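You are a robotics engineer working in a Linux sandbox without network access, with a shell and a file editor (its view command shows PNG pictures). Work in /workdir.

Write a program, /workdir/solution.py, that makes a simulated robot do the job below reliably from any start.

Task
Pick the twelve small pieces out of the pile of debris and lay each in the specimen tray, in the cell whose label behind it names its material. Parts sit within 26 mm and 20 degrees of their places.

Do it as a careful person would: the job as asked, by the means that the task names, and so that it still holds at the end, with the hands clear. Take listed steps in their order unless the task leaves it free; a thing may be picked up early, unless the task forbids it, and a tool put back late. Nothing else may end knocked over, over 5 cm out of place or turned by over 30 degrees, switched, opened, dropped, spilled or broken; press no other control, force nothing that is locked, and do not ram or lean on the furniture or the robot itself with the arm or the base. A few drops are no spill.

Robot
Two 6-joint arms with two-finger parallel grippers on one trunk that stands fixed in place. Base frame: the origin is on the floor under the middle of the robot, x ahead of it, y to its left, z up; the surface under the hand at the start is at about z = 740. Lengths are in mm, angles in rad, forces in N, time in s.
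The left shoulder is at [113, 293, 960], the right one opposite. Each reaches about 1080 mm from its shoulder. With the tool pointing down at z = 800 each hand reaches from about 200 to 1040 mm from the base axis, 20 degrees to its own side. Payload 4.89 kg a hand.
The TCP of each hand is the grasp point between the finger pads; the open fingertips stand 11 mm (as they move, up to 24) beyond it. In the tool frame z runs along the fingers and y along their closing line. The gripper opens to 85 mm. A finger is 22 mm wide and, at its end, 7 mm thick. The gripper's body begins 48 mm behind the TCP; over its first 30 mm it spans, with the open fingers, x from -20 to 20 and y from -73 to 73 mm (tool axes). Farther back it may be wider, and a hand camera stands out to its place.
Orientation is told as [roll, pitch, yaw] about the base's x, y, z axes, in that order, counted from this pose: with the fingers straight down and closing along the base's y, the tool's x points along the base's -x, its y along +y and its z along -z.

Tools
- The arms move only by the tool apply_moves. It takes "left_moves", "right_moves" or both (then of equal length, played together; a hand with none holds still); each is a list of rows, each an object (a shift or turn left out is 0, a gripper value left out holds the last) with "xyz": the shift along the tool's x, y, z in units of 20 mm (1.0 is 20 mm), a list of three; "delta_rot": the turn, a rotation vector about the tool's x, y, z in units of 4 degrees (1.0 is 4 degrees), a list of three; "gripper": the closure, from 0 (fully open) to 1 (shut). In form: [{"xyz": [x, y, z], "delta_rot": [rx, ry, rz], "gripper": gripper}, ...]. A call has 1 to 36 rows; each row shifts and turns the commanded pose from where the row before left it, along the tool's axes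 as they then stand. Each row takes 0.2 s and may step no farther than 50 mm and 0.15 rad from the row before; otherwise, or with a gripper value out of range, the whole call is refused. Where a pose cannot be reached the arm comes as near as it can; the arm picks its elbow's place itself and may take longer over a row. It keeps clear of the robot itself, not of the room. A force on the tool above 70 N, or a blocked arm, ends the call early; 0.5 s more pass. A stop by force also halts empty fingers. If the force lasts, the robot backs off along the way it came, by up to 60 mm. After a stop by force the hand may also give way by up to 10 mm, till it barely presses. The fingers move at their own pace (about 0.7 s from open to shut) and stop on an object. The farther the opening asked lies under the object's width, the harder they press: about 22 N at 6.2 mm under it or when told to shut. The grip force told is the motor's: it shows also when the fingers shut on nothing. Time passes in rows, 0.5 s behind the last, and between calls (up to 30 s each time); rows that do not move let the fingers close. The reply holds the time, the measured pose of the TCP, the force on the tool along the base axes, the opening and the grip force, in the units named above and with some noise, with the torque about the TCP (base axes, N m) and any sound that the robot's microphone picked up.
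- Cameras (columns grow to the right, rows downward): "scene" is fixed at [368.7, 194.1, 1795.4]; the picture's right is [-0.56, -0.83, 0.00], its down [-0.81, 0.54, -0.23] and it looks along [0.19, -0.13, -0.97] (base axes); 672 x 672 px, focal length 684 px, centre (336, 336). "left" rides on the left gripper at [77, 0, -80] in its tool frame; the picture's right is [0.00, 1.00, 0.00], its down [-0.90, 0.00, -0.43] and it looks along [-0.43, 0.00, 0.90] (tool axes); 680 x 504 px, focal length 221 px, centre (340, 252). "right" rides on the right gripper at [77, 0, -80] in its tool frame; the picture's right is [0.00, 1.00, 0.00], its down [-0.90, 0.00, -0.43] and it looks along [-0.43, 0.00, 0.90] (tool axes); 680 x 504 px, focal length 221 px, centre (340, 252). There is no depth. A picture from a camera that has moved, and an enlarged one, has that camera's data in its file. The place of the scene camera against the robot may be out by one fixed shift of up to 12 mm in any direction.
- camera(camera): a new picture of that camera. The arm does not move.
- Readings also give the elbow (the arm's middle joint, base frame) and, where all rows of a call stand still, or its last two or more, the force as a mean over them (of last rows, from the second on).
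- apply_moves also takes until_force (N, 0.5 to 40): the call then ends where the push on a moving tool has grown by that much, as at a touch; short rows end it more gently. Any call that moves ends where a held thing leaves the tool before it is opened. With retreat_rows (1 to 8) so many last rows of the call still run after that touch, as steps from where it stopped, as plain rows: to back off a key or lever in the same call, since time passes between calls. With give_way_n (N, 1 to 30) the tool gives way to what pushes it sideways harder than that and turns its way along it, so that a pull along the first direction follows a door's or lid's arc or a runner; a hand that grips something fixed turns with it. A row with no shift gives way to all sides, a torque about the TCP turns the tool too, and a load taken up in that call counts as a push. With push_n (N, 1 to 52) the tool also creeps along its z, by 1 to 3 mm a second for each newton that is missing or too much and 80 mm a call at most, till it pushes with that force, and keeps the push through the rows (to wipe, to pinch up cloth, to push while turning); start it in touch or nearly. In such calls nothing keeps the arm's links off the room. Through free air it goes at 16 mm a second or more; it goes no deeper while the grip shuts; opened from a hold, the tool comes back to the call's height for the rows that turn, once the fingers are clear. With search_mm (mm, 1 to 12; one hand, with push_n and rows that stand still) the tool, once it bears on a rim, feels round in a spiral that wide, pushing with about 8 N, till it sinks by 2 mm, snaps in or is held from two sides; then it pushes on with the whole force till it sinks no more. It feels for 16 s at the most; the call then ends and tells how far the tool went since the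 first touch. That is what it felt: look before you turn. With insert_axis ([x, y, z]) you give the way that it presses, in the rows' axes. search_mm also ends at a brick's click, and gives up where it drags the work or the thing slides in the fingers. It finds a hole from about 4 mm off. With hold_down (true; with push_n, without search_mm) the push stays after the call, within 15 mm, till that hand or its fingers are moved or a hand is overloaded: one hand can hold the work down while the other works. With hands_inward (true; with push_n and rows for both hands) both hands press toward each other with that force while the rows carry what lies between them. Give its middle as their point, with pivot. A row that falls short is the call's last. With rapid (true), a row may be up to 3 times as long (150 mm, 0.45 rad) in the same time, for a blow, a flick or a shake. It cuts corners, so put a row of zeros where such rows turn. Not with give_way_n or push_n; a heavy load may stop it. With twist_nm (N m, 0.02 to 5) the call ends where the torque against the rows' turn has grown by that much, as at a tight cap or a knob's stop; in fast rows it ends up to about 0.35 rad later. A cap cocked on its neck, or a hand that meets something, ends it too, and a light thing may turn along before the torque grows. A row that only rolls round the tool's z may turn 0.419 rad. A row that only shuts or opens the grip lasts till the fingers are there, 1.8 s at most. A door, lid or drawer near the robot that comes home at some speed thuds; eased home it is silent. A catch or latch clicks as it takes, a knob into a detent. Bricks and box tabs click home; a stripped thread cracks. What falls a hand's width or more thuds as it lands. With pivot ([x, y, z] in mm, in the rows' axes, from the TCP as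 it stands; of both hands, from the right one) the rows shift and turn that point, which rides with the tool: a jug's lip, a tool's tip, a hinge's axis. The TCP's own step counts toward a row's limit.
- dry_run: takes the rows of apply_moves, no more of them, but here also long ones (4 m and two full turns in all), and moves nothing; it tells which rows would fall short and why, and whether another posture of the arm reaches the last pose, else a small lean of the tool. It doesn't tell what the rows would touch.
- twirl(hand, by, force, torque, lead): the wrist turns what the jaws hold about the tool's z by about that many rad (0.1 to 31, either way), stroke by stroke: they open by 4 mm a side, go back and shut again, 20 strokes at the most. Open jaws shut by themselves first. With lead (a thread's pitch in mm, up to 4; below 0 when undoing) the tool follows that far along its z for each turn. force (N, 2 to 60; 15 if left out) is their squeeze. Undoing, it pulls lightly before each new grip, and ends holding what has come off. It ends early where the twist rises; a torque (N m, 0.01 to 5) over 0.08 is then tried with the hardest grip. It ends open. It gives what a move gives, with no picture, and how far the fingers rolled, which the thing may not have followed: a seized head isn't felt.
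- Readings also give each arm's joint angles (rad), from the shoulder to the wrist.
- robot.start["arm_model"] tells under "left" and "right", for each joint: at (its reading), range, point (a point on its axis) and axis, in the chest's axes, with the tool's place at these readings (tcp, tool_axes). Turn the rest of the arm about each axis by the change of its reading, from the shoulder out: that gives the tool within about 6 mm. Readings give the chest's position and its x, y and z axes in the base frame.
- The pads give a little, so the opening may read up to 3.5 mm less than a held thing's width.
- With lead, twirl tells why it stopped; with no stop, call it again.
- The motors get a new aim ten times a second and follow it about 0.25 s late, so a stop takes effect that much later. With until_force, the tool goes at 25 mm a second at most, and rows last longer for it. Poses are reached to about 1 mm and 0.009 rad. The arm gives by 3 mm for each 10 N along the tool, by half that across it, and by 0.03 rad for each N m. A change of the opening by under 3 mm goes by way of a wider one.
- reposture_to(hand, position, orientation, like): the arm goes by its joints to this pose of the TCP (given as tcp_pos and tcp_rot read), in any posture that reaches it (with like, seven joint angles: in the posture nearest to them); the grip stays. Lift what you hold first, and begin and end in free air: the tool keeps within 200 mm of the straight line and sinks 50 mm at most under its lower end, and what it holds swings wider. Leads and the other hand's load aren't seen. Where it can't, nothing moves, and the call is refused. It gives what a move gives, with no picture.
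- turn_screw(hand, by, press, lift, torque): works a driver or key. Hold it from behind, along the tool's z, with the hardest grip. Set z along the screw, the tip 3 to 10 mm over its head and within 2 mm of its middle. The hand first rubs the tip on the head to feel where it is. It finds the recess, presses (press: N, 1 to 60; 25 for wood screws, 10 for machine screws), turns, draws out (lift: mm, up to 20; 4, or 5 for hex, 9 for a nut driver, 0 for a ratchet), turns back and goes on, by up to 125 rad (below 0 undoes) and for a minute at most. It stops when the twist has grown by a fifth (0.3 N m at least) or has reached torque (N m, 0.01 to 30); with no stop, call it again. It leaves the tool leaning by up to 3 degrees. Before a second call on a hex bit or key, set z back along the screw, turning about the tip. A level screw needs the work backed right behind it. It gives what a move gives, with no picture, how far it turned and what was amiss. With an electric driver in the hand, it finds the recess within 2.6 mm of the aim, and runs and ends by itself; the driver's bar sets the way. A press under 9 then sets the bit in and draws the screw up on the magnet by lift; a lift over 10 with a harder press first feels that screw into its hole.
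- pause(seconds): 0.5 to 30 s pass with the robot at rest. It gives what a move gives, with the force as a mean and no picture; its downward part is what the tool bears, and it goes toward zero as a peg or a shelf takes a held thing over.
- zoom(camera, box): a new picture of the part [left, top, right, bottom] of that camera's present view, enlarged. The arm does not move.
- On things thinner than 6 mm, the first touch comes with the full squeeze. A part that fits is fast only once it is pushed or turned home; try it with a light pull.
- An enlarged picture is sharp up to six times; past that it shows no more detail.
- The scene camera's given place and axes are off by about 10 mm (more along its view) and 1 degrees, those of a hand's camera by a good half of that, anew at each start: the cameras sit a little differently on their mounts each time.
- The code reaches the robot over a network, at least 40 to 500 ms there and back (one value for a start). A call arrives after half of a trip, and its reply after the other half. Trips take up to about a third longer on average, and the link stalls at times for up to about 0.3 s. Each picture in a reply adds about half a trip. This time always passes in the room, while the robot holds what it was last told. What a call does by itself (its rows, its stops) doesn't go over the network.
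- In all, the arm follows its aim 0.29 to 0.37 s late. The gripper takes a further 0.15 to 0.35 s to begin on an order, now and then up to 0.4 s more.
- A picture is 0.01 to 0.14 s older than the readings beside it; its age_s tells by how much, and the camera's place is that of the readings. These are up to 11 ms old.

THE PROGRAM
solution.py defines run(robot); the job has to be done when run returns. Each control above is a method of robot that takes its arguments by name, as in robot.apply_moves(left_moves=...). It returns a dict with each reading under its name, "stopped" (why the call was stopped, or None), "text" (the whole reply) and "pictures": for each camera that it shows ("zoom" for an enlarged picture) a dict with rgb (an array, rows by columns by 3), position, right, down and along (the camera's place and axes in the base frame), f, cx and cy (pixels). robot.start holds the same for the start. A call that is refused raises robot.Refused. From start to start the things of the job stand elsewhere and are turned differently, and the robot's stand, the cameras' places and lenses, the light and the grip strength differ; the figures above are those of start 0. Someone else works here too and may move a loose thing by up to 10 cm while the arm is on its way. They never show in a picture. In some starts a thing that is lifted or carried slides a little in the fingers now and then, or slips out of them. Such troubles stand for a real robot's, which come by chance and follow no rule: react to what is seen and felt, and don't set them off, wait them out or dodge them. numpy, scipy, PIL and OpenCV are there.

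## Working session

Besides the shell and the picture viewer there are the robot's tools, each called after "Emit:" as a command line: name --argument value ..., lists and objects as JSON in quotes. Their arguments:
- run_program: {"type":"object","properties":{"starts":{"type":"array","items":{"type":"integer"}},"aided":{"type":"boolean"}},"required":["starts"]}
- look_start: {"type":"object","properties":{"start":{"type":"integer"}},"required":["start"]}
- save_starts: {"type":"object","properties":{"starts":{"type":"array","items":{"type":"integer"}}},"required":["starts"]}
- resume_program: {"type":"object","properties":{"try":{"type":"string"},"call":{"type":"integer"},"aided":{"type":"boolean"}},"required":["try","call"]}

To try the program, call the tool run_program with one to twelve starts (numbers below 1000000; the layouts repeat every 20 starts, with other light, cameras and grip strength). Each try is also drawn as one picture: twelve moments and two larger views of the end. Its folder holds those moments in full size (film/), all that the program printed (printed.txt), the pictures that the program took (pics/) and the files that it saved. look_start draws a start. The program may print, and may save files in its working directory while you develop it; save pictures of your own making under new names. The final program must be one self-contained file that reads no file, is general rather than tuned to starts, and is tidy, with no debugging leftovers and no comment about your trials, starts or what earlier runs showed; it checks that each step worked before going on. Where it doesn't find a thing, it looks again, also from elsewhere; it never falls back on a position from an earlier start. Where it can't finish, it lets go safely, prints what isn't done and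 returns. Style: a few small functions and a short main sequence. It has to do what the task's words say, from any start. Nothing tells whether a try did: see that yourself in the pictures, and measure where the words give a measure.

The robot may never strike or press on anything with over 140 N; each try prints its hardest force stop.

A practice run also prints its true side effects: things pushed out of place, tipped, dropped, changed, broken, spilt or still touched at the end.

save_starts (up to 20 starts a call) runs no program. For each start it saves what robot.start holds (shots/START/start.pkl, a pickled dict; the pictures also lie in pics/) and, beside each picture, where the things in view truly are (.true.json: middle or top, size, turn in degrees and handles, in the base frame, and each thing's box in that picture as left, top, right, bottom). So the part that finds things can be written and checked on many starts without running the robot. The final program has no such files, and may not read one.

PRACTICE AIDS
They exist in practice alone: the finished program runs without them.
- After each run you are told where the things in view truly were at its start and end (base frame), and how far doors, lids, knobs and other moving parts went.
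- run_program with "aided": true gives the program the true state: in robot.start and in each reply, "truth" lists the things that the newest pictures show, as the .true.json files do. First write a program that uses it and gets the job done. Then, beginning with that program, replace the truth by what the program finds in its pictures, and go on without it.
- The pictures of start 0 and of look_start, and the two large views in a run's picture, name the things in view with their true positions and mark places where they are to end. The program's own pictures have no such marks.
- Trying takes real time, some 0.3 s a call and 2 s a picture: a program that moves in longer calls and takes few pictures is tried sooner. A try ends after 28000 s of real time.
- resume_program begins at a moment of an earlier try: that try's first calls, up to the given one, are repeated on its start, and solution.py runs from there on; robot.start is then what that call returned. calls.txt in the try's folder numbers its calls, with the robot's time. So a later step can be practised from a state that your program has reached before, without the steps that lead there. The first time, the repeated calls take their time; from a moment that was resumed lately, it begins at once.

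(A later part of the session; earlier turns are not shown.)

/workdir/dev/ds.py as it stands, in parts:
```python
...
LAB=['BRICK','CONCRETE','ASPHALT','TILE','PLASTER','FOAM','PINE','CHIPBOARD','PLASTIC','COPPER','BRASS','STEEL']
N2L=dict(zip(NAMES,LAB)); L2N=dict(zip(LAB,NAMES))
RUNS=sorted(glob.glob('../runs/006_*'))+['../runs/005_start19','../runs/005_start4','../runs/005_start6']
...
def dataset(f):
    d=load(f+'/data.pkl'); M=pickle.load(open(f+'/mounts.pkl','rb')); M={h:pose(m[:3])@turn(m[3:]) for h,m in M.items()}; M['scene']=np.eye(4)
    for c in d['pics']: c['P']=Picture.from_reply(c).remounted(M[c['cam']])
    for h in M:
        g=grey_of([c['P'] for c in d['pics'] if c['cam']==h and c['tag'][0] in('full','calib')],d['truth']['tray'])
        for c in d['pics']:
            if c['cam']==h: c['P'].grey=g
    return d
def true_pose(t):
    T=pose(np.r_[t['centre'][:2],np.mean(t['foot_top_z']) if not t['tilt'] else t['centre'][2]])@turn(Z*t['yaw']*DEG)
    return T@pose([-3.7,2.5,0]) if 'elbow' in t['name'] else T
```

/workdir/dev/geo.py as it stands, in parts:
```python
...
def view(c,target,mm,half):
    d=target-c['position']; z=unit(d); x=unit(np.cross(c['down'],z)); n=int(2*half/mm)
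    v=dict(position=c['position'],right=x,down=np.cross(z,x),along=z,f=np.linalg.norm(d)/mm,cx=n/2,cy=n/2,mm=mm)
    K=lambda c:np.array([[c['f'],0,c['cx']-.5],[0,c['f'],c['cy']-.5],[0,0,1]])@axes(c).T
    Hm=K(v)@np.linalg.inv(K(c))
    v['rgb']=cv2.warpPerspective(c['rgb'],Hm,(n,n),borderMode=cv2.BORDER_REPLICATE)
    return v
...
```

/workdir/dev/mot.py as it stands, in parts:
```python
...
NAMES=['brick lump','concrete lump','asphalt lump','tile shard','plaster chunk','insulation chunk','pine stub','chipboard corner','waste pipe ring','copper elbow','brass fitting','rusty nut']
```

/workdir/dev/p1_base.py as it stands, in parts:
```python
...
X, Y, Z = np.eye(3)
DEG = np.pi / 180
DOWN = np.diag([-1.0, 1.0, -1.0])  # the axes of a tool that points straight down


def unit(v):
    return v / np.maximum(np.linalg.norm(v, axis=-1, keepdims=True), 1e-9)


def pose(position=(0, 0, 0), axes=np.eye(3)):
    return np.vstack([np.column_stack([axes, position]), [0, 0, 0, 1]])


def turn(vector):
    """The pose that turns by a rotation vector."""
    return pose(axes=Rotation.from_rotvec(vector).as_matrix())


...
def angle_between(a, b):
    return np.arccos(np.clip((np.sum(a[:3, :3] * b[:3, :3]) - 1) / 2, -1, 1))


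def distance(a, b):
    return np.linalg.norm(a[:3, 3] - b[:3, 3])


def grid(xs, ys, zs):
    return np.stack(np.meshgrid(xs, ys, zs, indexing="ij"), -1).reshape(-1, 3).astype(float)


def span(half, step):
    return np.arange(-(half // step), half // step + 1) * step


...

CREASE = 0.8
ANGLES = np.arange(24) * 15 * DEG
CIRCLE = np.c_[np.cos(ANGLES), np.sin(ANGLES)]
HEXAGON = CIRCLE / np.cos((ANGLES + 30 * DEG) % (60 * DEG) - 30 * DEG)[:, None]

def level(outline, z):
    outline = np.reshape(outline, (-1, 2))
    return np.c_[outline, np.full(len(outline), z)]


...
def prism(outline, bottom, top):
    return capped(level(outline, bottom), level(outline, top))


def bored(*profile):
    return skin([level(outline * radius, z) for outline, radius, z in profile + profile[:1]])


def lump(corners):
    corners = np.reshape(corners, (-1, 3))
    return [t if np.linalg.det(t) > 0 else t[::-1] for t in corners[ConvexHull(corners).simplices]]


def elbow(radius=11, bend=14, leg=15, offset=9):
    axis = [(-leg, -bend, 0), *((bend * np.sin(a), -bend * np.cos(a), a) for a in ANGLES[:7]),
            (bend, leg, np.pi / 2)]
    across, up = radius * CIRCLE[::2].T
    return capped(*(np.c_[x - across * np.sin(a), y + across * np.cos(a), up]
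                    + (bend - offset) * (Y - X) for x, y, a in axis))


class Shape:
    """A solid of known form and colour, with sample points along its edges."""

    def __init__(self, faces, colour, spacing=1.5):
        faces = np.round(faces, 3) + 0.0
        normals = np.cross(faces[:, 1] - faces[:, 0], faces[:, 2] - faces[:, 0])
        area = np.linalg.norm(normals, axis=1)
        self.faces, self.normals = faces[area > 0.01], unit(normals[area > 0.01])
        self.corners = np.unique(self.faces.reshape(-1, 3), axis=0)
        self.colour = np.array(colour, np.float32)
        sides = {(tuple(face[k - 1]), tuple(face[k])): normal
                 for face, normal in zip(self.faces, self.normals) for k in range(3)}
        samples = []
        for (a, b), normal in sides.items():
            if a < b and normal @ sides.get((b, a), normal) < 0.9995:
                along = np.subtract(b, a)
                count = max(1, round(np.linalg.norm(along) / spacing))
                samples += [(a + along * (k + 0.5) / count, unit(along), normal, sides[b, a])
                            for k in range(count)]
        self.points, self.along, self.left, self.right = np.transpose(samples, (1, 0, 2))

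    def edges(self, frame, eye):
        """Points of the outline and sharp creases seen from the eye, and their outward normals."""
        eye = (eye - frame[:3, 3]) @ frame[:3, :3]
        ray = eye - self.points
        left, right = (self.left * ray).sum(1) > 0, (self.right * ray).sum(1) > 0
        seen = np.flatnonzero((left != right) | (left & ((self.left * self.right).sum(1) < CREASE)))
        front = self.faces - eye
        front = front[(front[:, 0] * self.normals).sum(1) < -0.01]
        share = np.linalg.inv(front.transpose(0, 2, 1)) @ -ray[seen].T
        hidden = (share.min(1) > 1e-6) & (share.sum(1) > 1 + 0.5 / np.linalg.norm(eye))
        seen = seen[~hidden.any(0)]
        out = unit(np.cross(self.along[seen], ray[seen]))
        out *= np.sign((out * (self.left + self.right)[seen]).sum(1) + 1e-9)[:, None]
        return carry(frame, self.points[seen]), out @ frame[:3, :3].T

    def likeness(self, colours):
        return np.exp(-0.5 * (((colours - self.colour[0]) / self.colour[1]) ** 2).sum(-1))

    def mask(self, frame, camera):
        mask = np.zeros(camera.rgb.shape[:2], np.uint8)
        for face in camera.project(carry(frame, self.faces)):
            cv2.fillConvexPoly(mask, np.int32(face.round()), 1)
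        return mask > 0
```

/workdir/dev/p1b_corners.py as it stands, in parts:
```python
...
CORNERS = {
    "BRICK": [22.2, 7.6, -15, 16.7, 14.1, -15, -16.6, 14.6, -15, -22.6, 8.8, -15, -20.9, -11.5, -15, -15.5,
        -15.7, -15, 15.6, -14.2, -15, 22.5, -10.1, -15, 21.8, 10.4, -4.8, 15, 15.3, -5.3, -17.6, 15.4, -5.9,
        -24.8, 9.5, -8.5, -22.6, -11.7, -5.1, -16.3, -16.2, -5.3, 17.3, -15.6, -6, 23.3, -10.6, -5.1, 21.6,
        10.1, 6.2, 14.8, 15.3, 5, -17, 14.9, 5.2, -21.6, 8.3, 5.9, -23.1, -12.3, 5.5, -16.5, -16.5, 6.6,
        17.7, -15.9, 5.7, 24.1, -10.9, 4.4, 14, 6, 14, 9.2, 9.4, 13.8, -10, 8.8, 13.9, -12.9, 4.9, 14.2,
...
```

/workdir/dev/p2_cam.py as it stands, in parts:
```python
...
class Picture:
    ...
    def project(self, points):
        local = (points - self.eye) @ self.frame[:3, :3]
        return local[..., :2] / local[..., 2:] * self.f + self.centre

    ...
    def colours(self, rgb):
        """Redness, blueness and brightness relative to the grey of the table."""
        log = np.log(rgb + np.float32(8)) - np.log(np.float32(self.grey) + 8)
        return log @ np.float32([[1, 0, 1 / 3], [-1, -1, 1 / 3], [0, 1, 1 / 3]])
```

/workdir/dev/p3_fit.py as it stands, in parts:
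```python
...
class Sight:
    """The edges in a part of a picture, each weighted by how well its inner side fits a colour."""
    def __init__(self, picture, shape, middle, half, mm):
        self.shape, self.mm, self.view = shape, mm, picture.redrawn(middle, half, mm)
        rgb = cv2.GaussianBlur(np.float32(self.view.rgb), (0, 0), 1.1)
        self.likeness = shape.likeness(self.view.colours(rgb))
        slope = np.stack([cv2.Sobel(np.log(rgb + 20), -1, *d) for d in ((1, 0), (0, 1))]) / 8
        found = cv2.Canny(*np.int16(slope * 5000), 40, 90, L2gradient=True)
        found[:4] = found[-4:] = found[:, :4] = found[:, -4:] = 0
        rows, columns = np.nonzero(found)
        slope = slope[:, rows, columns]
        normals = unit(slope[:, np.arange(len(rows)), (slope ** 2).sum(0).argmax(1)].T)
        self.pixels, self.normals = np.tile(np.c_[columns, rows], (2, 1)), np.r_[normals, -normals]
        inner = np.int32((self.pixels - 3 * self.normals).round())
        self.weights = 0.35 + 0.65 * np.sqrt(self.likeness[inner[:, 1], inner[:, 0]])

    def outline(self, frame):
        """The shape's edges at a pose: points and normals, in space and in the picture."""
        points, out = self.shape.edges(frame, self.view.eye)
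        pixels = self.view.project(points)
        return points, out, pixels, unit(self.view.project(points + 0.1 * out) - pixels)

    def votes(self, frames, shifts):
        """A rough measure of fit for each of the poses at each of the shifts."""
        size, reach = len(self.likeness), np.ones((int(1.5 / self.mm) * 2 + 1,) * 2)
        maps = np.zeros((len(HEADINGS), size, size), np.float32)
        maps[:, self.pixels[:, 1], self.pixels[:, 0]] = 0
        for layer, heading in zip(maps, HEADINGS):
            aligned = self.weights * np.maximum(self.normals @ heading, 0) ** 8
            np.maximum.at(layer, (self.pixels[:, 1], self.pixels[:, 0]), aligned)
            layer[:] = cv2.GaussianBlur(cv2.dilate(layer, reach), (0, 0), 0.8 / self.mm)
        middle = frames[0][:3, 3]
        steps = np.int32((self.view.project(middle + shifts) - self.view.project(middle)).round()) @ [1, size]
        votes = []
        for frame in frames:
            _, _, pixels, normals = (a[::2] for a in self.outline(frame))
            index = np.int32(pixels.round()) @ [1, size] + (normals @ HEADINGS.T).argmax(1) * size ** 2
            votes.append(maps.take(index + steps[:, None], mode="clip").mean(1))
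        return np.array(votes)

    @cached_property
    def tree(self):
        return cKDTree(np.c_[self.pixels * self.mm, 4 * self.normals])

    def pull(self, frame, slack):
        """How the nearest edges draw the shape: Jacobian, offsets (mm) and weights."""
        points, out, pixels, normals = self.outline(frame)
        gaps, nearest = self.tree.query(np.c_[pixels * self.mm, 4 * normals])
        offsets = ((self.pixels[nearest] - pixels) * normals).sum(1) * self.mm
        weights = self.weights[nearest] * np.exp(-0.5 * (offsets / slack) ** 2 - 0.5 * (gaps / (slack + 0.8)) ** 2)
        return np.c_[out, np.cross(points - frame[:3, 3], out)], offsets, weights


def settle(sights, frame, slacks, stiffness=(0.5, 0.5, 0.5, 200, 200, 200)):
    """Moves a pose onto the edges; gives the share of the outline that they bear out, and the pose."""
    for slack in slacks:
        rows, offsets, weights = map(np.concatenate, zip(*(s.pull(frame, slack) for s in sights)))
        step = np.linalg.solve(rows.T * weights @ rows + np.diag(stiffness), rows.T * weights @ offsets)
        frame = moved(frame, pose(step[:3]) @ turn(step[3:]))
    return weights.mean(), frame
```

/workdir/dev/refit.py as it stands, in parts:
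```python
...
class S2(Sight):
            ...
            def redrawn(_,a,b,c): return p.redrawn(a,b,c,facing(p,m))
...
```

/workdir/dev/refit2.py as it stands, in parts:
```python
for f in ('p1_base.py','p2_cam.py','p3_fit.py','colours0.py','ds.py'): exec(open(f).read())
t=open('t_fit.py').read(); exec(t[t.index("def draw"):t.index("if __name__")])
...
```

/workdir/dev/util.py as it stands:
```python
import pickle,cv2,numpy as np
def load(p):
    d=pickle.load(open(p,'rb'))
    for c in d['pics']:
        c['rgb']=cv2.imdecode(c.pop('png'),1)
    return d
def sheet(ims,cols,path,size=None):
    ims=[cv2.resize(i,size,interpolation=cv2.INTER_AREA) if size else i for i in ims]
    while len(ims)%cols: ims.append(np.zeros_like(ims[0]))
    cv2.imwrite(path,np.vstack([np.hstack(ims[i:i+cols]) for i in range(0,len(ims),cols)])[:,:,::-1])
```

View /workdir/dev/a.png

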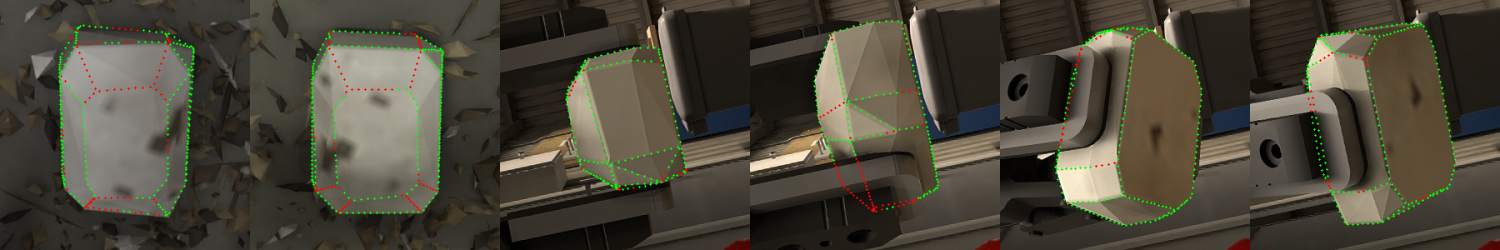

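```bash
cd /workdir/dev; sed -i 's/^CREASE = 0.8\n//' p1_base.py; python - <<'E'
s=open('p1_base.py').read()
s=s.replace("CREASE = 0.8\n","").replace("< CREASE","< 0.8")
s=s.replace('''    def __init__(self, faces, colour, spacing=1.5):
''','''    def __init__(self, faces, colour, spread, symmetries=(SAME,), grips=((0, 0, 0),), spacing=1.5):
        self.colour, self.spread = np.float32(colour), np.float32(spread)
        self.symmetries, self.grips = np.array(symmetries), grips
''').replace("        self.colour = np.array(colour, np.float32)\n","").replace("(colours - self.colour[0]) / self.colour[1]","(colours - self.colour) / self.spread")
s=s.replace("DEG = np.pi / 180\n","DEG = np.pi / 180\nSAME = np.eye(4)\n")
s=s.replace('''    def likeness(self''','''    @cached_property
    def attitudes(self):
        """The distinct ways in which it may lie: upright, propped up, or on another face."""
        leans = [0 * Z, *(level(CIRCLE[::4], 0) * 20 * DEG), *(np.array([X, -X, Y, -Y, 2 * X]) * 90 * DEG)]
        kept = []
        for frame in (yaw @ turn(lean) for lean in leans for yaw in YAWS):
            if not kept or self.misturn(np.array(kept), frame).min() > 6 * DEG:
                kept.append(frame)
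        return np.array(kept)

    def misturn(self, frames, other):
        """The angle between poses, not counting turns that leave it looking the same."""
        return angle_between(frames[..., None, :, :], other @ self.symmetries).min(-1)

    def bottom(self, frames):
        return (frames[..., 2, :3] @ self.corners.T).min(-1) + frames[..., 2, 3]

    def likeness(self''')
s=s.replace("return np.arccos(np.clip((np.sum(a[:3, :3] * b[:3, :3]) - 1) / 2, -1, 1))","return np.arccos(np.clip(((a * b)[..., :3, :3].sum((-1, -2)) - 1) / 2, -1, 1))")
s=s.replace("\n\n\ndef level(","\nYAWS = np.array([turn(angle * Z) for angle in ANGLES])\n\n\ndef level(")
open('p1_base.py','w').write(s)
s=open('p3_fit.py').read()
s=s.replace("        maps[:, self.pixels[:, 1], self.pixels[:, 0]] = 0\n","")
open('p3_fit.py','w').write(s)
E
cat > p1c_pieces.py <<'E'
OVER = turn(np.pi * X)
# By the label that names its material, in the order of the sheet: each piece's form, its colour
# (redness, blueness, brightness) and how far that varies.
PIECES = {
    "BRICK": Shape(lump(CORNERS["BRICK"]), (0.6, -0.2, -0.3), (0.11, 0.09, 0.6)),
    "CONCRETE": Shape(lump(CORNERS["CONCRETE"]), (-0.01, 0.03, 0.15), (0.035, 0.045, 0.45)),
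    "ASPHALT": Shape(lump(CORNERS["ASPHALT"]), (-0.05, 0.11, -0.85), (0.08, 0.07, 0.45)),
    "TILE": Shape(prism(CORNERS["TILE"], 0, 8.5) + prism(CORNERS["MORTAR"], -9, -0.1),
                  (-0.38, 0.37, 0), (0.2, 0.12, 0.7)),
    "PLASTER": Shape(lump(CORNERS["PLASTER"]), (-0.01, 0.05, 0.55), (0.06, 0.05, 0.4)),
    "FOAM": Shape(lump(CORNERS["FOAM"]), (0.26, 0.13, 0.35), (0.06, 0.05, 0.55)),
    "PINE": Shape(prism(CORNERS["PINE"], -12, 12), (0.12, -0.18, 0.2), (0.04, 0.06, 0.6)),
    "CHIPBOARD": Shape(prism(CORNERS["CHIPBOARD"], -9.5, 8.7), (0.11, -0.17, -0.2), (0.05, 0.06, 0.6)),
    "PLASTIC": Shape(bored((CIRCLE, 20, -12), (CIRCLE, 20, 12), (CIRCLE, 16.8, 12), (CIRCLE, 16.8, -12)),
                     (0.56, -0.34, -0.5), (0.17, 0.15, 0.7), [*YAWS, *YAWS @ OVER]),
    "COPPER": Shape(elbow(), (0.45, -0.29, -0.2), (0.11, 0.12, 0.7), [SAME, turn(np.pi * unit(X - Y))]),
    "BRASS": Shape(bored((HEXAGON, 15, -14), (HEXAGON, 15, -3), (CIRCLE, 13, -3), (CIRCLE, 13, 14),
                         (CIRCLE, 9, 14), (CIRCLE, 9, -14)), (0.2, -0.88, -0.5), (0.15, 0.32, 0.8), YAWS[::4]),
    "STEEL": Shape(bored((HEXAGON, 15, -9), (HEXAGON, 15, 9), (CIRCLE, 9, 9), (CIRCLE, 9, -9)),
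                   (0.08, 0.01, -0.3), (0.04, 0.06, 0.7), [*YAWS[::4], *YAWS[::4] @ OVER]),
}


E
cat > p3b_loc.py <<'E'


def distinct(shape, frames, count, mm, angle):
    kept = []
    for frame in frames:
        if len(kept) < count and all(distance(frame, other) > mm or shape.misturn(frame, other) > angle
                                     for other in kept):
            kept.append(frame)
    return kept


def ranked(shape, fits, table):
    """Fits by merit: a piece tends to lie upright, and it cannot lie below the table."""
    merits = [(share - 0.04 * (shape.misturn(YAWS, frame).min() > 45 * DEG)
               - 0.03 * max(0, table - 2.5 - shape.bottom(frame)), frame) for share, frame in fits]
    return sorted(merits, key=lambda fit: -fit[0])


def locate(shape, pictures, middle, table, reach=24):
    """The poses near a point at which the pictures may show the piece, the best first."""
    middle = np.r_[middle[:2], table + 16]
    sights = [Sight(picture, shape, middle, reach + 38, 0.6) for picture in pictures]
    frames = pose(middle) @ shape.attitudes
    shifts = grid(span(reach, 2), span(reach, 2), np.arange(-8, 25, 4))
    votes = sum(sight.votes(frames, shifts) for sight in sights)
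    votes[shape.bottom(frames)[:, None] + shifts[:, 2] < table - 4] = 0
    seeds = (pose(shifts[votes[k].argmax()]) @ frames[k] for k in np.argsort(-votes.max(1)))
    fits = [settle(sights, seed, (2, 2, 1.5, 1.5, 1, 1, 0.7)) for seed in distinct(shape, seeds, 16, 6, 18 * DEG)]
    seeds = distinct(shape, [frame for _, frame in ranked(shape, fits, table)], 5, 2, 8 * DEG)
    sights = [Sight(picture, shape, seeds[0][:3, 3], 40, 0.2) for picture in pictures]
    fits = []
    for _ in range(2):
        fits = ranked(shape, [settle(sights, seed, FINE) for seed in seeds], table) + fits
        fits.sort(key=lambda fit: -fit[0])
        seeds = [fits[0][1] @ turn(v) for v in (*np.pi * np.eye(3), *level(CIRCLE[::6], 0) * 10 * DEG)]
    likeness = np.mean([sight.likeness[shape.mask(fits[0][1], sight.view)].mean() for sight in sights])
    return fits, likeness, sights
FINE = (1.5, 1.5, 1.5, 1, 1, 1, 0.7, 0.7, 0.5, 0.5, 0.35, 0.35, 0.35)
E
cat > vis.py <<'E'
for f in ('p1_base.py','p1b_corners.py','p1c_pieces.py','p2_cam.py','p3_fit.py','p3b_loc.py','ds.py'): exec(open(f).read())
def draw(s,F):
    im=s.view.rgb.copy(); _,_,w=s.pull(F,.35)
    for u,k in zip(s.outline(F)[2],w): cv2.circle(im,(int(round(u[0])),int(round(u[1]))),1,(0,255,0) if k>.3 else (255,0,0),-1)
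    return im
E
cat > t_loc.py <<'E'
exec(open('vis.py').read())
rng=np.random.default_rng(0); bad=[]; R={l:[] for l in LAB}; TT=[]
for f in RUNS[int(sys.argv[1])::2]:
    d=dataset(f)
    for n in NAMES:
        t=d['truth'][n]; T=true_pose(t); l=N2L[n]; sh=PIECES[l]
        pics=[c['P'] for c in d['pics'] if c['tag'] in((n,'A'),(n,'B'))]
        if not pics: continue
        t0=time.time()
        fits,like,fine=locate(sh,pics,T[:3,3]+rng.uniform(-15,15,3),740); sc,F=fits[0]; TT.append(time.time()-t0)
        alt=max([s for s,G in fits if sh.misturn(F,G)>.4]+[0])
        e=sh.misturn(F,T)/DEG-t['tilt']; tilt=np.degrees(np.arccos(F[2,2]))
        R[l].append((sc,sc-alt,like))
        if distance(F,T)>2.5 or abs(e)>4 or sc-alt<.04:
            print(f[-7:],l,'sc %.2f alt %.2f like %.2f'%(sc,alt,like),(F-T)[:3,3].round(1),'rot %.1f tilt %.0f/%d'%(e,tilt,t['tilt'])); bad+=[draw(s,F) for s in fine]
for l in LAB: print(l,np.min(R[l],0).round(2),np.mean(R[l],0).round(2))
print(np.mean(TT))
if bad: sheet(bad[:30],6,'ab'[int(sys.argv[1])]+'.png',(300,300))
E
export OMP_NUM_THREADS=1 OPENBLAS_NUM_THREADS=1; time (python t_loc.py 0 > o0.txt 2>&1 & python t_loc.py 1 > o1.txt 2>&1; wait); cat o0.txt o1.txt
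```

```text
BRICK [0.62 0.18 0.67] [0.67 0.24 0.75]
CONCRETE [0.62 0.19 0.64] [0.66 0.23 0.73]
ASPHALT [0.64 0.23 0.54] [0.68 0.27 0.68]
TILE [0.56 0.17 0.51] [0.6  0.22 0.61]
PLASTER [0.52 0.12 0.24] [0.64 0.17 0.61]
FOAM [0.7  0.33 0.65] [0.72 0.39 0.75]
PINE [0.57 0.15 0.62] [0.64 0.22 0.73]
CHIPBOARD [0.52 0.19 0.29] [0.62 0.25 0.61]
PLASTIC [0.56 0.32 0.47] [0.63 0.5  0.5 ]
COPPER [0.65 0.27 0.6 ] [0.68 0.35 0.65]
BRASS [0.59 0.28 0.5 ] [0.68 0.34 0.56]
STEEL [0.64 0.64 0.54] [0.67 0.67 0.6 ]
1.530666020181444
BRICK [0.61 0.16 0.76] [0.65 0.2  0.77]
CONCRETE [0.62 0.16 0.71] [0.64 0.18 0.75]
ASPHALT [0.65 0.21 0.68] [0.69 0.27 0.73]
TILE [0.59 0.16 0.67] [0.64 0.24 0.71]
PLASTER [0.65 0.14 0.62] [0.7  0.18 0.74]
FOAM [0.66 0.34 0.79] [0.7  0.38 0.81]
PINE [0.53 0.08 0.57] [0.58 0.17 0.69]
CHIPBOARD [0.6  0.23 0.68] [0.64 0.27 0.7 ]
PLASTIC [0.61 0.36 0.48] [0.64 0.53 0.53]
COPPER [0.67 0.32 0.62] [0.68 0.36 0.68]
BRASS [0.67 0.22 0.55] [0.7  0.3  0.62]
STEEL [0.66 0.35 0.61] [0.67 0.54 0.63]
1.534179437160492
real	1m53.441s
user	3m25.030s
sys	0m1.151s
```

```bash
cd /workdir/dev; cat > p3c_survey.py <<'E'


def disc(radius, size):
    return np.float32(np.hypot(*np.mgrid[-size:size + 1, -size:size + 1]) <= radius)


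def blobs(shape, picture, middle, half):
    """The places where a picture has a patch of a piece's colour and size, with their contrast."""
    flat = picture.redrawn(middle, half, 1)
    likeness = shape.likeness(flat.colours(cv2.GaussianBlur(flat.rgb, (0, 0), 1)))
    core, rim = disc(15, 38), disc(38, 38) - disc(29, 38)
    contrast = cv2.filter2D(likeness, -1, core / core.sum() - rim / rim.sum())
    contrast[cv2.erode(np.uint8(flat.rgb.all(2)), disc(25, 25)) == 0] = 0
    rows, columns = np.nonzero((contrast == cv2.dilate(contrast, np.ones((41, 41)))) & (contrast > 0.05))
    places = middle + level(np.c_[half - columns, rows - half], 0)
    return list(zip(contrast[rows, columns], places))


def resemblance(shape, picture, place):
    """How much what one picture shows at a place looks like the piece, and where exactly."""
    sight = Sight(picture, shape, place, 50, 0.6)
    frames, shifts = pose(place) @ shape.attitudes[::2], grid(span(12, 2), span(12, 2), [0])
    votes = sight.votes(frames, shifts)
    seeds = [pose(shifts[votes[k].argmax()]) @ frames[k] for k in np.argsort(-votes.max(1))[:3]]
    share, frame = max((settle([sight], seed, (1.5, 1, 1, 0.7, 0.7)) for seed in seeds), key=lambda fit: fit[0])
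    return share, sight.likeness[shape.mask(frame, sight.view)].mean(), frame[:3, 3]
E
cat > t_sur.py <<'E'
exec(open('vis.py').read()); exec(open('p3c_survey.py').read())
out=[]
for f in RUNS[int(sys.argv[1])::2]:
    d=dataset(f); tray=d['truth']['tray']; off=tray-np.array(d['truth']['specimen tray']['centre']); off[2]=0
    tiles=[(c['P'],tray+[45,c['tag'][1],14]) for c in d['pics'] if c['tag'][0]=='tile']
    t0=time.time(); line=[]
    for n in NAMES:
        l=N2L[n]; sh=PIECES[l]; T=np.array(d['truth'][n]['centre'])+off
        B=sorted([(c,p,P) for P,m in tiles for c,p in blobs(sh,P,m,260)],key=lambda b:-b[0]); K=[]
        for b in B:
            if all(np.linalg.norm(b[1]-k[1])>20 for k in K): K.append(b)
        K=K[:10]; rows=[]
        for c,p,P in K:
            s,lk,q=resemblance(sh,P,p); rows.append((c,s,lk,np.linalg.norm((q-T)[:2]),*(q-T)[:2]))
        out.append((f,l,np.array(rows)))
    print(f,time.time()-t0,flush=True)
pickle.dump(out,open('sur%s.pkl'%sys.argv[1],'wb'))
E
export OMP_NUM_THREADS=1 OPENBLAS_NUM_THREADS=1; time (python t_sur.py 0 > o0.txt 2>&1 & python t_sur.py 1 > o1.txt 2>&1; wait); tail -3 o0.txt
cat > t_sur2.py <<'E'
import pickle,numpy as np
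D=pickle.load(open('sur0.pkl','rb'))+pickle.load(open('sur1.pkl','rb'))
for l in dict.fromkeys(d[1] for d in D):
    s=[]
    for f,m,r in D:
        if m!=l: continue
        i=np.flatnonzero(r[:,3]<30) if len(r) else []
        if not len(i): s.append('MISS'+f[-2:]); continue
        sc=r[:,1]*np.sqrt(r[:,2])+.3*r[:,0]; fl=sc[r[:,3]>=30]
        s.append('%d:%.2f/%.2f(%d)'%(i[0],sc[i].max(),fl.max() if len(fl) else 0,r[i[0],3]))
    print(l[:5],*s)
E
python t_sur2.py
```

```text
  File "<string>", line 13, in blobs
cv2.error: OpenCV(4.12.0) /io/opencv/modules/imgproc/src/morph.simd.hpp:649: error: (-215:Assertion failed) _kernel.type() == CV_8U in function 'MorphFilter'

real	0m1.458s
user	0m2.470s
sys	0m0.266s
Traceback (most recent call last):
  File "/workdir/dev/t_sur2.py", line 2, in <module>
    D=pickle.load(open('sur0.pkl','rb'))+pickle.load(open('sur1.pkl','rb'))
                  ~~~~^^^^^^^^^^^^^^^^^
FileNotFoundError: [Errno 2] No such file or directory: 'sur0.pkl'
```

```bash
cd /workdir/dev; sed -i 's/return np.float32(np.hypot/return np.uint8(np.hypot/' p3c_survey.py; export OMP_NUM_THREADS=1 OPENBLAS_NUM_THREADS=1; time (python t_sur.py 0 > o0.txt 2>&1 & python t_sur.py 1 > o1.txt 2>&1; wait); tail -3 o0.txt; python t_sur2.py
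```

```text
  File "<string>", line 62, in <genexpr>
  File "<string>", line 54, in pull
IndexError: index 0 is out of bounds for axis 0 with size 0
real	1m3.940s
user	1m50.889s
sys	0m1.732s
Traceback (most recent call last):
  File "/workdir/dev/t_sur2.py", line 2, in <module>
    D=pickle.load(open('sur0.pkl','rb'))+pickle.load(open('sur1.pkl','rb'))
                  ~~~~^^^^^^^^^^^^^^^^^
FileNotFoundError: [Errno 2] No such file or directory: 'sur0.pkl'
```

```bash
cd /workdir/dev; python - <<'E'
s=open('p3_fit.py').read()
s=s.replace("""        found[:4] = found[-4:] = found[:, :4] = found[:, -4:] = 0
        rows, columns = np.nonzero(found)
""","""        found[4, 4] = 1  # keeps the list from being empty
        rows, columns = np.add(np.nonzero(found[4:-4, 4:-4]), 4)
""")
open('p3_fit.py','w').write(s)
E
export OMP_NUM_THREADS=1 OPENBLAS_NUM_THREADS=1; time (python t_sur.py 0 > o0.txt 2>&1 & python t_sur.py 1 > o1.txt 2>&1; wait); tail -3 o0.txt; python t_sur2.py
```

```text
../runs/006_start35 11.231570959091187
../runs/005_start19 10.79555082321167
../runs/005_start6 11.206357717514038
BRICK 0:0.93/0.10(2) 0:0.81/0.11(2) 0:0.89/0.10(5) 0:0.84/0.07(5) 0:0.82/0.09(8) 0:0.74/0.11(4) 0:0.79/0.09(6) 0:0.86/0.10(4) 0:0.80/0.08(8) 0:0.82/0.10(2) 0:0.76/0.09(2)
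CONCR MISS21 MISS23 MISS29 MISS35 9:0.54/0.50(16) MISSt6 MISS22 MISS27 3:0.53/0.44(13) MISS38 5:0.51/0.46(2)
ASPHA 0:0.65/0.38(3) 0:0.57/0.34(4) 0:0.55/0.44(2) 0:0.52/0.14(2) 0:0.67/0.31(11) 0:0.77/0.40(6) 0:0.69/0.50(8) 0:0.64/0.35(4) 0:0.60/0.14(5) 0:0.65/0.20(1) 0:0.56/0.55(3)
TILE 0:1.09/0.36(3) 0:0.83/0.30(7) MISS29 0:1.03/0.10(6) 0:0.94/0.28(2) 0:0.79/0.10(3) 0:0.98/0.37(6) 0:0.67/0.06(5) 0:1.05/0.15(3) 0:0.80/0.10(2) 0:1.01/0.36(3)
PLAST 2:0.59/0.56(3) 0:0.75/0.58(4) 0:0.81/0.59(4) 0:0.72/0.45(4) 1:0.75/0.53(2) 1:0.76/0.61(1) 1:0.70/0.54(1) 0:0.72/0.64(5) 1:0.68/0.56(5) 2:0.81/0.62(2) 0:0.95/0.60(5)
FOAM 0:0.73/0.00(5) 0:0.83/0.00(3) 0:0.79/0.00(6) 0:0.60/0.00(5) 0:0.69/0.00(6) 0:0.78/0.00(2) 0:0.42/0.00(11) 0:0.63/0.00(10) 0:0.60/0.00(6) 0:0.73/0.00(2) 0:0.81/0.00(2)
PINE 0:0.62/0.57(6) 0:0.82/0.58(1) 0:0.87/0.61(6) 2:0.53/0.64(1) 0:0.60/0.60(10) 0:0.52/0.56(5) 3:0.46/0.54(12) 0:0.74/0.53(6) 0:0.68/0.53(7) 1:0.67/0.56(7) 0:0.63/0.56(3)
CHIPB 0:0.65/0.59(1) 0:0.53/0.51(6) 0:0.75/0.63(3) 0:0.60/0.53(3) 0:0.54/0.53(7) 0:0.77/0.59(3) 0:0.84/0.60(4) 0:0.56/0.62(0) 0:0.67/0.65(3) 2:0.64/0.55(2) 0:0.54/0.57(8)
PLAST 2:0.49/0.46(0) 2:0.49/0.43(3) 2:0.43/0.47(4) 2:0.42/0.50(4) 2:0.47/0.53(3) 2:0.46/0.46(2) 2:0.32/0.44(3) 2:0.44/0.47(4) 2:0.45/0.51(3) 2:0.48/0.52(2) 2:0.47/0.43(4)
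COPPE 0:0.71/0.28(4) 0:0.69/0.25(6) 0:0.44/0.27(2) 0:0.40/0.24(2) 0:0.58/0.25(10) 0:0.65/0.25(1) 0:0.50/0.25(3) 0:0.52/0.24(2) 0:0.63/0.28(7) 0:0.56/0.28(1) 0:0.58/0.27(7)
BRASS 0:0.74/0.10(2) 0:0.81/0.09(4) 0:0.25/0.10(4) 0:0.70/0.11(6) 0:0.71/0.10(10) 0:0.77/0.16(3) 0:0.76/0.11(6) 0:0.73/0.11(2) 0:0.67/0.11(3) 0:0.69/0.18(2) 0:0.61/0.11(6)
STEEL 0:0.74/0.25(0) 0:0.63/0.29(5) 0:0.61/0.26(11) 0:0.57/0.33(3) 0:0.62/0.28(3) 0:0.57/0.36(6) 0:0.70/0.36(10) 0:0.67/0.31(7) 0:0.67/0.22(4) 0:0.52/0.33(3) 0:0.74/0.24(1)
real	1m9.911s
user	2m4.722s
sys	0m1.334s
```

```bash
cd /workdir/dev; cat > t_v.py <<'E'
exec(open('vis.py').read())
ims=[]
rows={l:[] for l in ('CONCRETE','TILE','PLASTER','PINE','CHIPBOARD','PLASTIC')}
for f in RUNS:
    d=dataset(f); tray=d['truth']['tray']; off=tray-np.array(d['truth']['specimen tray']['centre']); off[2]=0
    for l in rows:
        T=np.array(d['truth'][L2N[l]]['centre'])+off
        c=min([c for c in d['pics'] if c['tag'][0]=='tile'],key=lambda c:abs(c['tag'][1]+tray[1]-T[1]))
        v=c['P'].redrawn(T,50,.6); rows[l].append(v.rgb)
        if l=='CONCRETE':
            col=v.colours(v.rgb); print(f[-2:],np.median(col[70:96,70:96].reshape(-1,3),0).round(2),np.median(col.reshape(-1,3),0).round(2),v.grey)
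sheet(sum(rows.values(),[]),11,'a.png')
E
python t_v.py
```

```text
21 [-0.01  0.01  0.26] [-0.02  0.01  0.01] [110. 114. 113.]
22 [-0.01  0.03  0.21] [-0.01  0.01  0.02] [141. 127. 108.]
23 [-0.01  0.02  0.33] [-0.01  0.   -0.03] [112. 115. 105.]
27 [-0.01  0.02  0.31] [-0.01  0.01  0.48] [105. 104.  91.]
29 [-0.01  0.01  0.34] [-0.01  0.01  0.21] [117. 108.  92.]
30 [-0.02  0.02  0.22] [-0.01  0.   -0.01] [114. 107.  95.]
35 [-0.02  0.05  0.35] [-0.02  0.03  0.33] [126. 113.  89.]
38 [-0.    0.02  0.34] [-0.    0.    0.23] [105.  98.  84.]
19 [-0.01  0.03  0.3 ] [-0.01  0.01  0.29] [136. 121.  98.]
t4 [-0.    0.03  0.32] [-0.    0.01  0.02] [116. 107.  93.]
t6 [-0.    0.02  0.37] [-0.01  0.01 -0.  ] [96. 97. 90.]
```

View /workdir/dev/a.png

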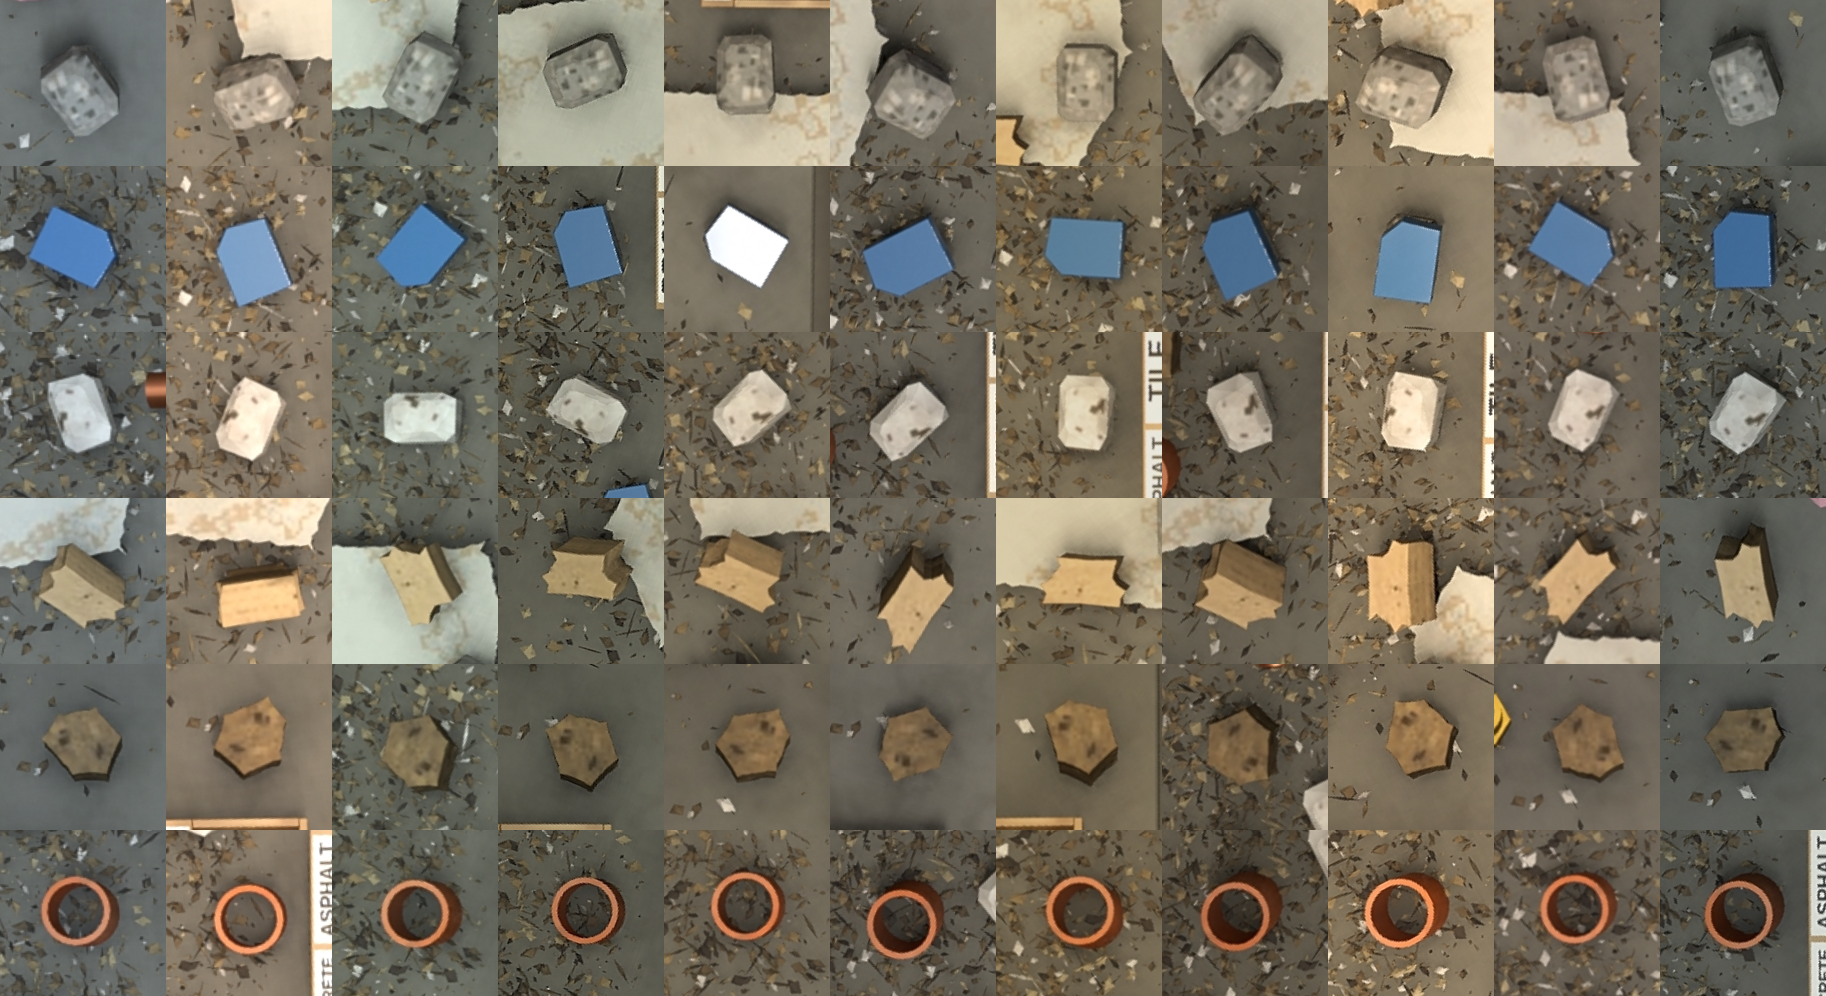

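```bash
cd /workdir/dev; python - <<'E'
s=open('p1_base.py').read()
s=s.replace("""        return np.exp(-0.5 * (((colours - self.colour) / self.spread) ** 2).sum(-1))
""","""        return np.max([nearness(colours, *tint) for tint in self.tints], 0)
""")
s=s.replace("def __init__(self, faces, colour, spread, symmetries=(SAME,), grips=((0, 0, 0),), spacing=1.5):\n        self.colour, self.spread = np.float32(colour), np.float32(spread)\n        self.symmetries, self.grips = np.array(symmetries), grips","def __init__(self, faces, *tints, symmetries=(SAME,), spacing=1.5):\n        self.tints, self.symmetries = tints, np.array(symmetries)")
s=s.replace("class Shape:","""def nearness(colours, colour, spread):
    return np.exp(-0.5 * (((colours - np.float32(colour)) / np.float32(spread)) ** 2).sum(-1))


class Shape:""")
open('p1_base.py','w').write(s)
s=open('p3c_survey.py').read()
s=s.replace("""    likeness = shape.likeness(flat.colours(cv2.GaussianBlur(flat.rgb, (0, 0), 1)))
""","""    colours = flat.colours(cv2.GaussianBlur(flat.rgb, (0, 0), 1))
    likeness = shape.likeness(colours) * (1 - nearness(colours, *BARE))
""").replace("shape.attitudes[::2]","shape.attitudes").replace("[:3]]","[:4]]")
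open('p3c_survey.py','w').write(s)
E
cat > p1c_pieces.py <<'E'
OVER = turn(np.pi * X)
# A tint is a colour (redness, blueness, brightness, against the table's) and how far it varies.
BARE = [(0, 0, -0.05), (0.06, 0.06, 0.17)]
GLARE = [(-0.1, 0.15, 0.85), (0.12, 0.12, 0.2)]
# The pieces, by the label that names their material, in the order of the sheet.
PIECES = {
    "BRICK": Shape(lump(CORNERS["BRICK"]), [(0.6, -0.2, -0.3), (0.11, 0.09, 0.6)]),
    "CONCRETE": Shape(lump(CORNERS["CONCRETE"]), [(-0.01, 0.03, 0.2), (0.035, 0.045, 0.35)]),
    "ASPHALT": Shape(lump(CORNERS["ASPHALT"]), [(-0.05, 0.11, -0.85), (0.08, 0.07, 0.45)]),
    "TILE": Shape(prism(CORNERS["TILE"], 0, 8.5) + prism(CORNERS["MORTAR"], -9, -0.1),
                  [(-0.38, 0.37, 0), (0.2, 0.12, 0.7)], GLARE),
    "PLASTER": Shape(lump(CORNERS["PLASTER"]), [(-0.01, 0.05, 0.55), (0.06, 0.05, 0.4)]),
    "FOAM": Shape(lump(CORNERS["FOAM"]), [(0.26, 0.13, 0.35), (0.06, 0.05, 0.55)]),
    "PINE": Shape(prism(CORNERS["PINE"], -12, 12), [(0.12, -0.18, 0.2), (0.04, 0.06, 0.6)]),
    "CHIPBOARD": Shape(prism(CORNERS["CHIPBOARD"], -9.5, 8.7), [(0.11, -0.17, -0.2), (0.05, 0.06, 0.6)]),
    "PLASTIC": Shape(bored((CIRCLE, 20, -12), (CIRCLE, 20, 12), (CIRCLE, 16.8, 12), (CIRCLE, 16.8, -12)),
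                     [(0.56, -0.34, -0.5), (0.17, 0.15, 0.7)], symmetries=[*YAWS, *YAWS @ OVER]),
    "COPPER": Shape(elbow(), [(0.45, -0.29, -0.2), (0.11, 0.12, 0.7)],
                    symmetries=[SAME, turn(np.pi * unit(X - Y))]),
    "BRASS": Shape(bored((HEXAGON, 15, -14), (HEXAGON, 15, -3), (CIRCLE, 13, -3), (CIRCLE, 13, 14),
                         (CIRCLE, 9, 14), (CIRCLE, 9, -14)),
                   [(0.2, -0.88, -0.5), (0.15, 0.32, 0.8)], symmetries=YAWS[::4]),
    "STEEL": Shape(bored((HEXAGON, 15, -9), (HEXAGON, 15, 9), (CIRCLE, 9, 9), (CIRCLE, 9, -9)),
                   [(0.08, 0.01, -0.3), (0.04, 0.06, 0.7)], symmetries=[*YAWS[::4], *YAWS[::4] @ OVER]),
}


E
export OMP_NUM_THREADS=1 OPENBLAS_NUM_THREADS=1; time (python t_sur.py 0 > o0.txt 2>&1 & python t_sur.py 1 > o1.txt 2>&1; wait); tail -1 o0.txt; sed -i 's/sc=r\[:,1\]\*np.sqrt(r\[:,2\])+.3\*r\[:,0\]/sc=r[:,1]+.15*r[:,2]+.15*r[:,0]/' t_sur2.py; python t_sur2.py
```

```text
../runs/005_start6 18.41400647163391
BRICK 0:1.01/0.25(2) 0:0.89/0.28(2) 0:0.96/0.28(5) 0:0.91/0.24(5) 0:0.88/0.26(8) 0:0.80/0.26(4) 0:0.83/0.23(6) 0:0.94/0.29(4) 0:1.01/0.26(6) 0:0.94/0.26(2) 0:0.80/0.27(2)
CONCR 1:0.68/0.55(8) 0:0.75/0.65(1) 2:0.75/0.75(3) MISS35 0:0.75/0.55(12) 0:0.65/0.61(5) 0:0.72/0.65(10) MISS27 0:0.76/0.70(12) 1:0.63/0.58(18) 2:0.81/0.56(2)
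ASPHA 0:0.84/0.51(3) 0:0.67/0.52(4) 0:0.80/0.63(5) 0:0.75/0.34(4) 0:0.76/0.47(10) 0:0.89/0.55(6) 0:0.86/0.56(5) 0:0.76/0.48(4) 0:0.89/0.29(6) 0:0.78/0.43(1) 0:0.84/0.62(6)
TILE 0:1.11/0.53(3) 0:0.93/0.45(7) 0:1.08/0.61(3) 0:1.07/0.53(6) 0:0.97/0.52(2) 0:0.83/0.41(3) 0:1.03/0.56(6) 0:0.96/0.48(6) 0:1.07/0.55(3) 0:0.84/0.49(2) 0:1.04/0.53(3)
PLAST 3:0.81/0.64(1) 0:0.87/0.60(4) 0:1.00/0.62(4) 0:0.85/0.59(4) 0:0.78/0.66(2) 2:0.89/0.69(2) 1:0.83/0.69(2) 0:0.78/0.70(5) 1:0.95/0.60(4) 2:0.90/0.69(2) 0:1.04/0.69(5)
FOAM 0:0.81/0.00(5) 0:0.89/0.00(3) 0:0.87/0.00(6) 0:0.77/0.00(5) 0:0.79/0.00(6) 0:0.88/0.00(2) 0:0.78/0.00(10) 0:0.83/0.00(7) 0:0.80/0.00(6) 0:0.81/0.00(2) 0:0.86/0.00(2)
PINE 0:0.92/0.67(5) 0:0.91/0.66(1) 0:0.96/0.71(6) 2:0.66/0.74(1) 0:0.80/0.67(8) 0:0.76/0.63(4) 3:0.65/0.64(8) 0:0.84/0.67(6) 0:0.78/0.66(7) 1:0.83/0.65(7) 0:0.84/0.67(5)
CHIPB 0:0.89/0.72(2) 0:0.76/0.64(5) 0:0.87/0.76(3) 0:0.91/0.64(3) 0:0.86/0.67(7) 0:0.88/0.68(3) 0:0.94/0.69(4) 0:0.83/0.71(2) 0:1.04/0.74(3) 2:0.79/0.66(2) 0:0.97/0.67(6)
PLAST 2:0.72/0.53(0) 2:0.69/0.52(3) 2:0.68/0.62(4) 2:0.62/0.56(4) 2:0.68/0.67(3) 2:0.71/0.54(2) 2:0.58/0.59(3) 2:0.69/0.56(4) 2:0.65/0.59(3) 2:0.68/0.62(2) 2:0.68/0.59(4)
COPPE 0:0.85/0.49(4) 0:0.81/0.44(6) 0:0.69/0.45(3) 0:0.55/0.39(2) 0:0.74/0.42(10) 0:0.81/0.46(1) 0:0.78/0.42(2) 0:0.66/0.44(3) 0:0.80/0.45(7) 0:0.69/0.48(1) 0:0.74/0.43(6)
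BRASS 0:0.86/0.32(2) 0:0.91/0.25(4) 0:0.47/0.28(4) 0:0.85/0.34(6) 0:0.81/0.27(10) 0:0.90/0.35(3) 0:0.90/0.30(6) 0:0.88/0.35(2) 0:0.82/0.22(3) 0:0.84/0.38(2) 0:0.78/0.36(6)
STEEL 0:0.87/0.54(1) 0:0.80/0.54(2) 0:0.72/0.41(11) 0:0.83/0.45(3) 0:0.79/0.52(3) 0:0.76/0.46(6) 0:0.80/0.63(8) 0:0.81/0.48(3) 0:0.81/0.40(5) 0:0.69/0.50(3) 0:0.81/0.46(1)
real	1m58.760s
user	3m39.506s
sys	0m1.385s
```

```bash
cd /workdir/dev; cat > t_sur3.py <<'E'
exec(open('vis.py').read()); exec(open('p3c_survey.py').read())
def blobs(shape,picture,middle,half):
    sight=Sight(picture,shape,middle,half+36,.9)
    steps=span(half,2.5); shifts=grid(steps,steps,[0])
    votes=sight.votes(pose(middle)@shape.attitudes[:24][shape.attitudes[:24,2,2]>.999],shifts).max(0)
    u=np.int32(sight.view.project(middle+shifts))
    like=cv2.blur(sight.likeness,(33,33))[u[:,1],u[:,0]]
    votes=(votes*(like+.15)**.4).reshape(len(steps),-1)
    peaks=(votes==cv2.dilate(votes,np.ones((15,15))))&(votes>.1)
    return list(zip(votes[peaks],middle+shifts[peaks.ravel()]))
for f in RUNS[int(sys.argv[1])::2]:
    d=dataset(f); tray=d['truth']['tray']; off=tray-np.array(d['truth']['specimen tray']['centre']); off[2]=0
    tiles=[(c['P'],tray+[45+x,c['tag'][1]+y,14]) for c in d['pics'] if c['tag'][0]=='tile' for x in(-115,115) for y in(-80,80)]
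    t0=time.time(); line=[]
    for n in NAMES:
        l=N2L[n]; sh=PIECES[l]; T=np.array(d['truth'][n]['centre'])+off
        B=sorted([(c,p,P) for P,m in tiles for c,p in blobs(sh,P,m,115)],key=lambda b:-b[0]); K=[]
        for b in B[:100]:
            if all(np.linalg.norm(b[1]-k[1])>20 for k in K): K.append(b)
        e=np.array([np.linalg.norm((b[1]-T)[:2]) for b in K]); i=np.flatnonzero(e<22)
        line.append('%s %d:%.2f/%.2f'%(l[:5],i[0],K[i[0]][0],K[int(i[0]==0)][0]) if len(i) else l+' MISS')
    print(f[-2:],*line,'%.0fs'%(time.time()-t0),flush=True)
E
export OMP_NUM_THREADS=1 OPENBLAS_NUM_THREADS=1; time (python t_sur3.py 0 > o0.txt 2>&1 & python t_sur3.py 1 > o1.txt 2>&1; wait); cat o0.txt o1.txt
```

```text
Traceback (most recent call last):
  File "/workdir/dev/t_sur3.py", line 21, in <module>
    line.append('%s %d:%.2f/%.2f'%(l[:5],i[0],K[i[0]][0],K[int(i[0]==0)][0]) if len(i) else l+' MISS')
                                                         ~^^^^^^^^^^^^^^
IndexError: list index out of range
Traceback (most recent call last):
  File "/workdir/dev/t_sur3.py", line 21, in <module>
    line.append('%s %d:%.2f/%.2f'%(l[:5],i[0],K[i[0]][0],K[int(i[0]==0)][0]) if len(i) else l+' MISS')
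                                                         ~^^^^^^^^^^^^^^
IndexError: list index out of range
real	0m17.888s
user	0m33.495s
sys	0m1.252s
```

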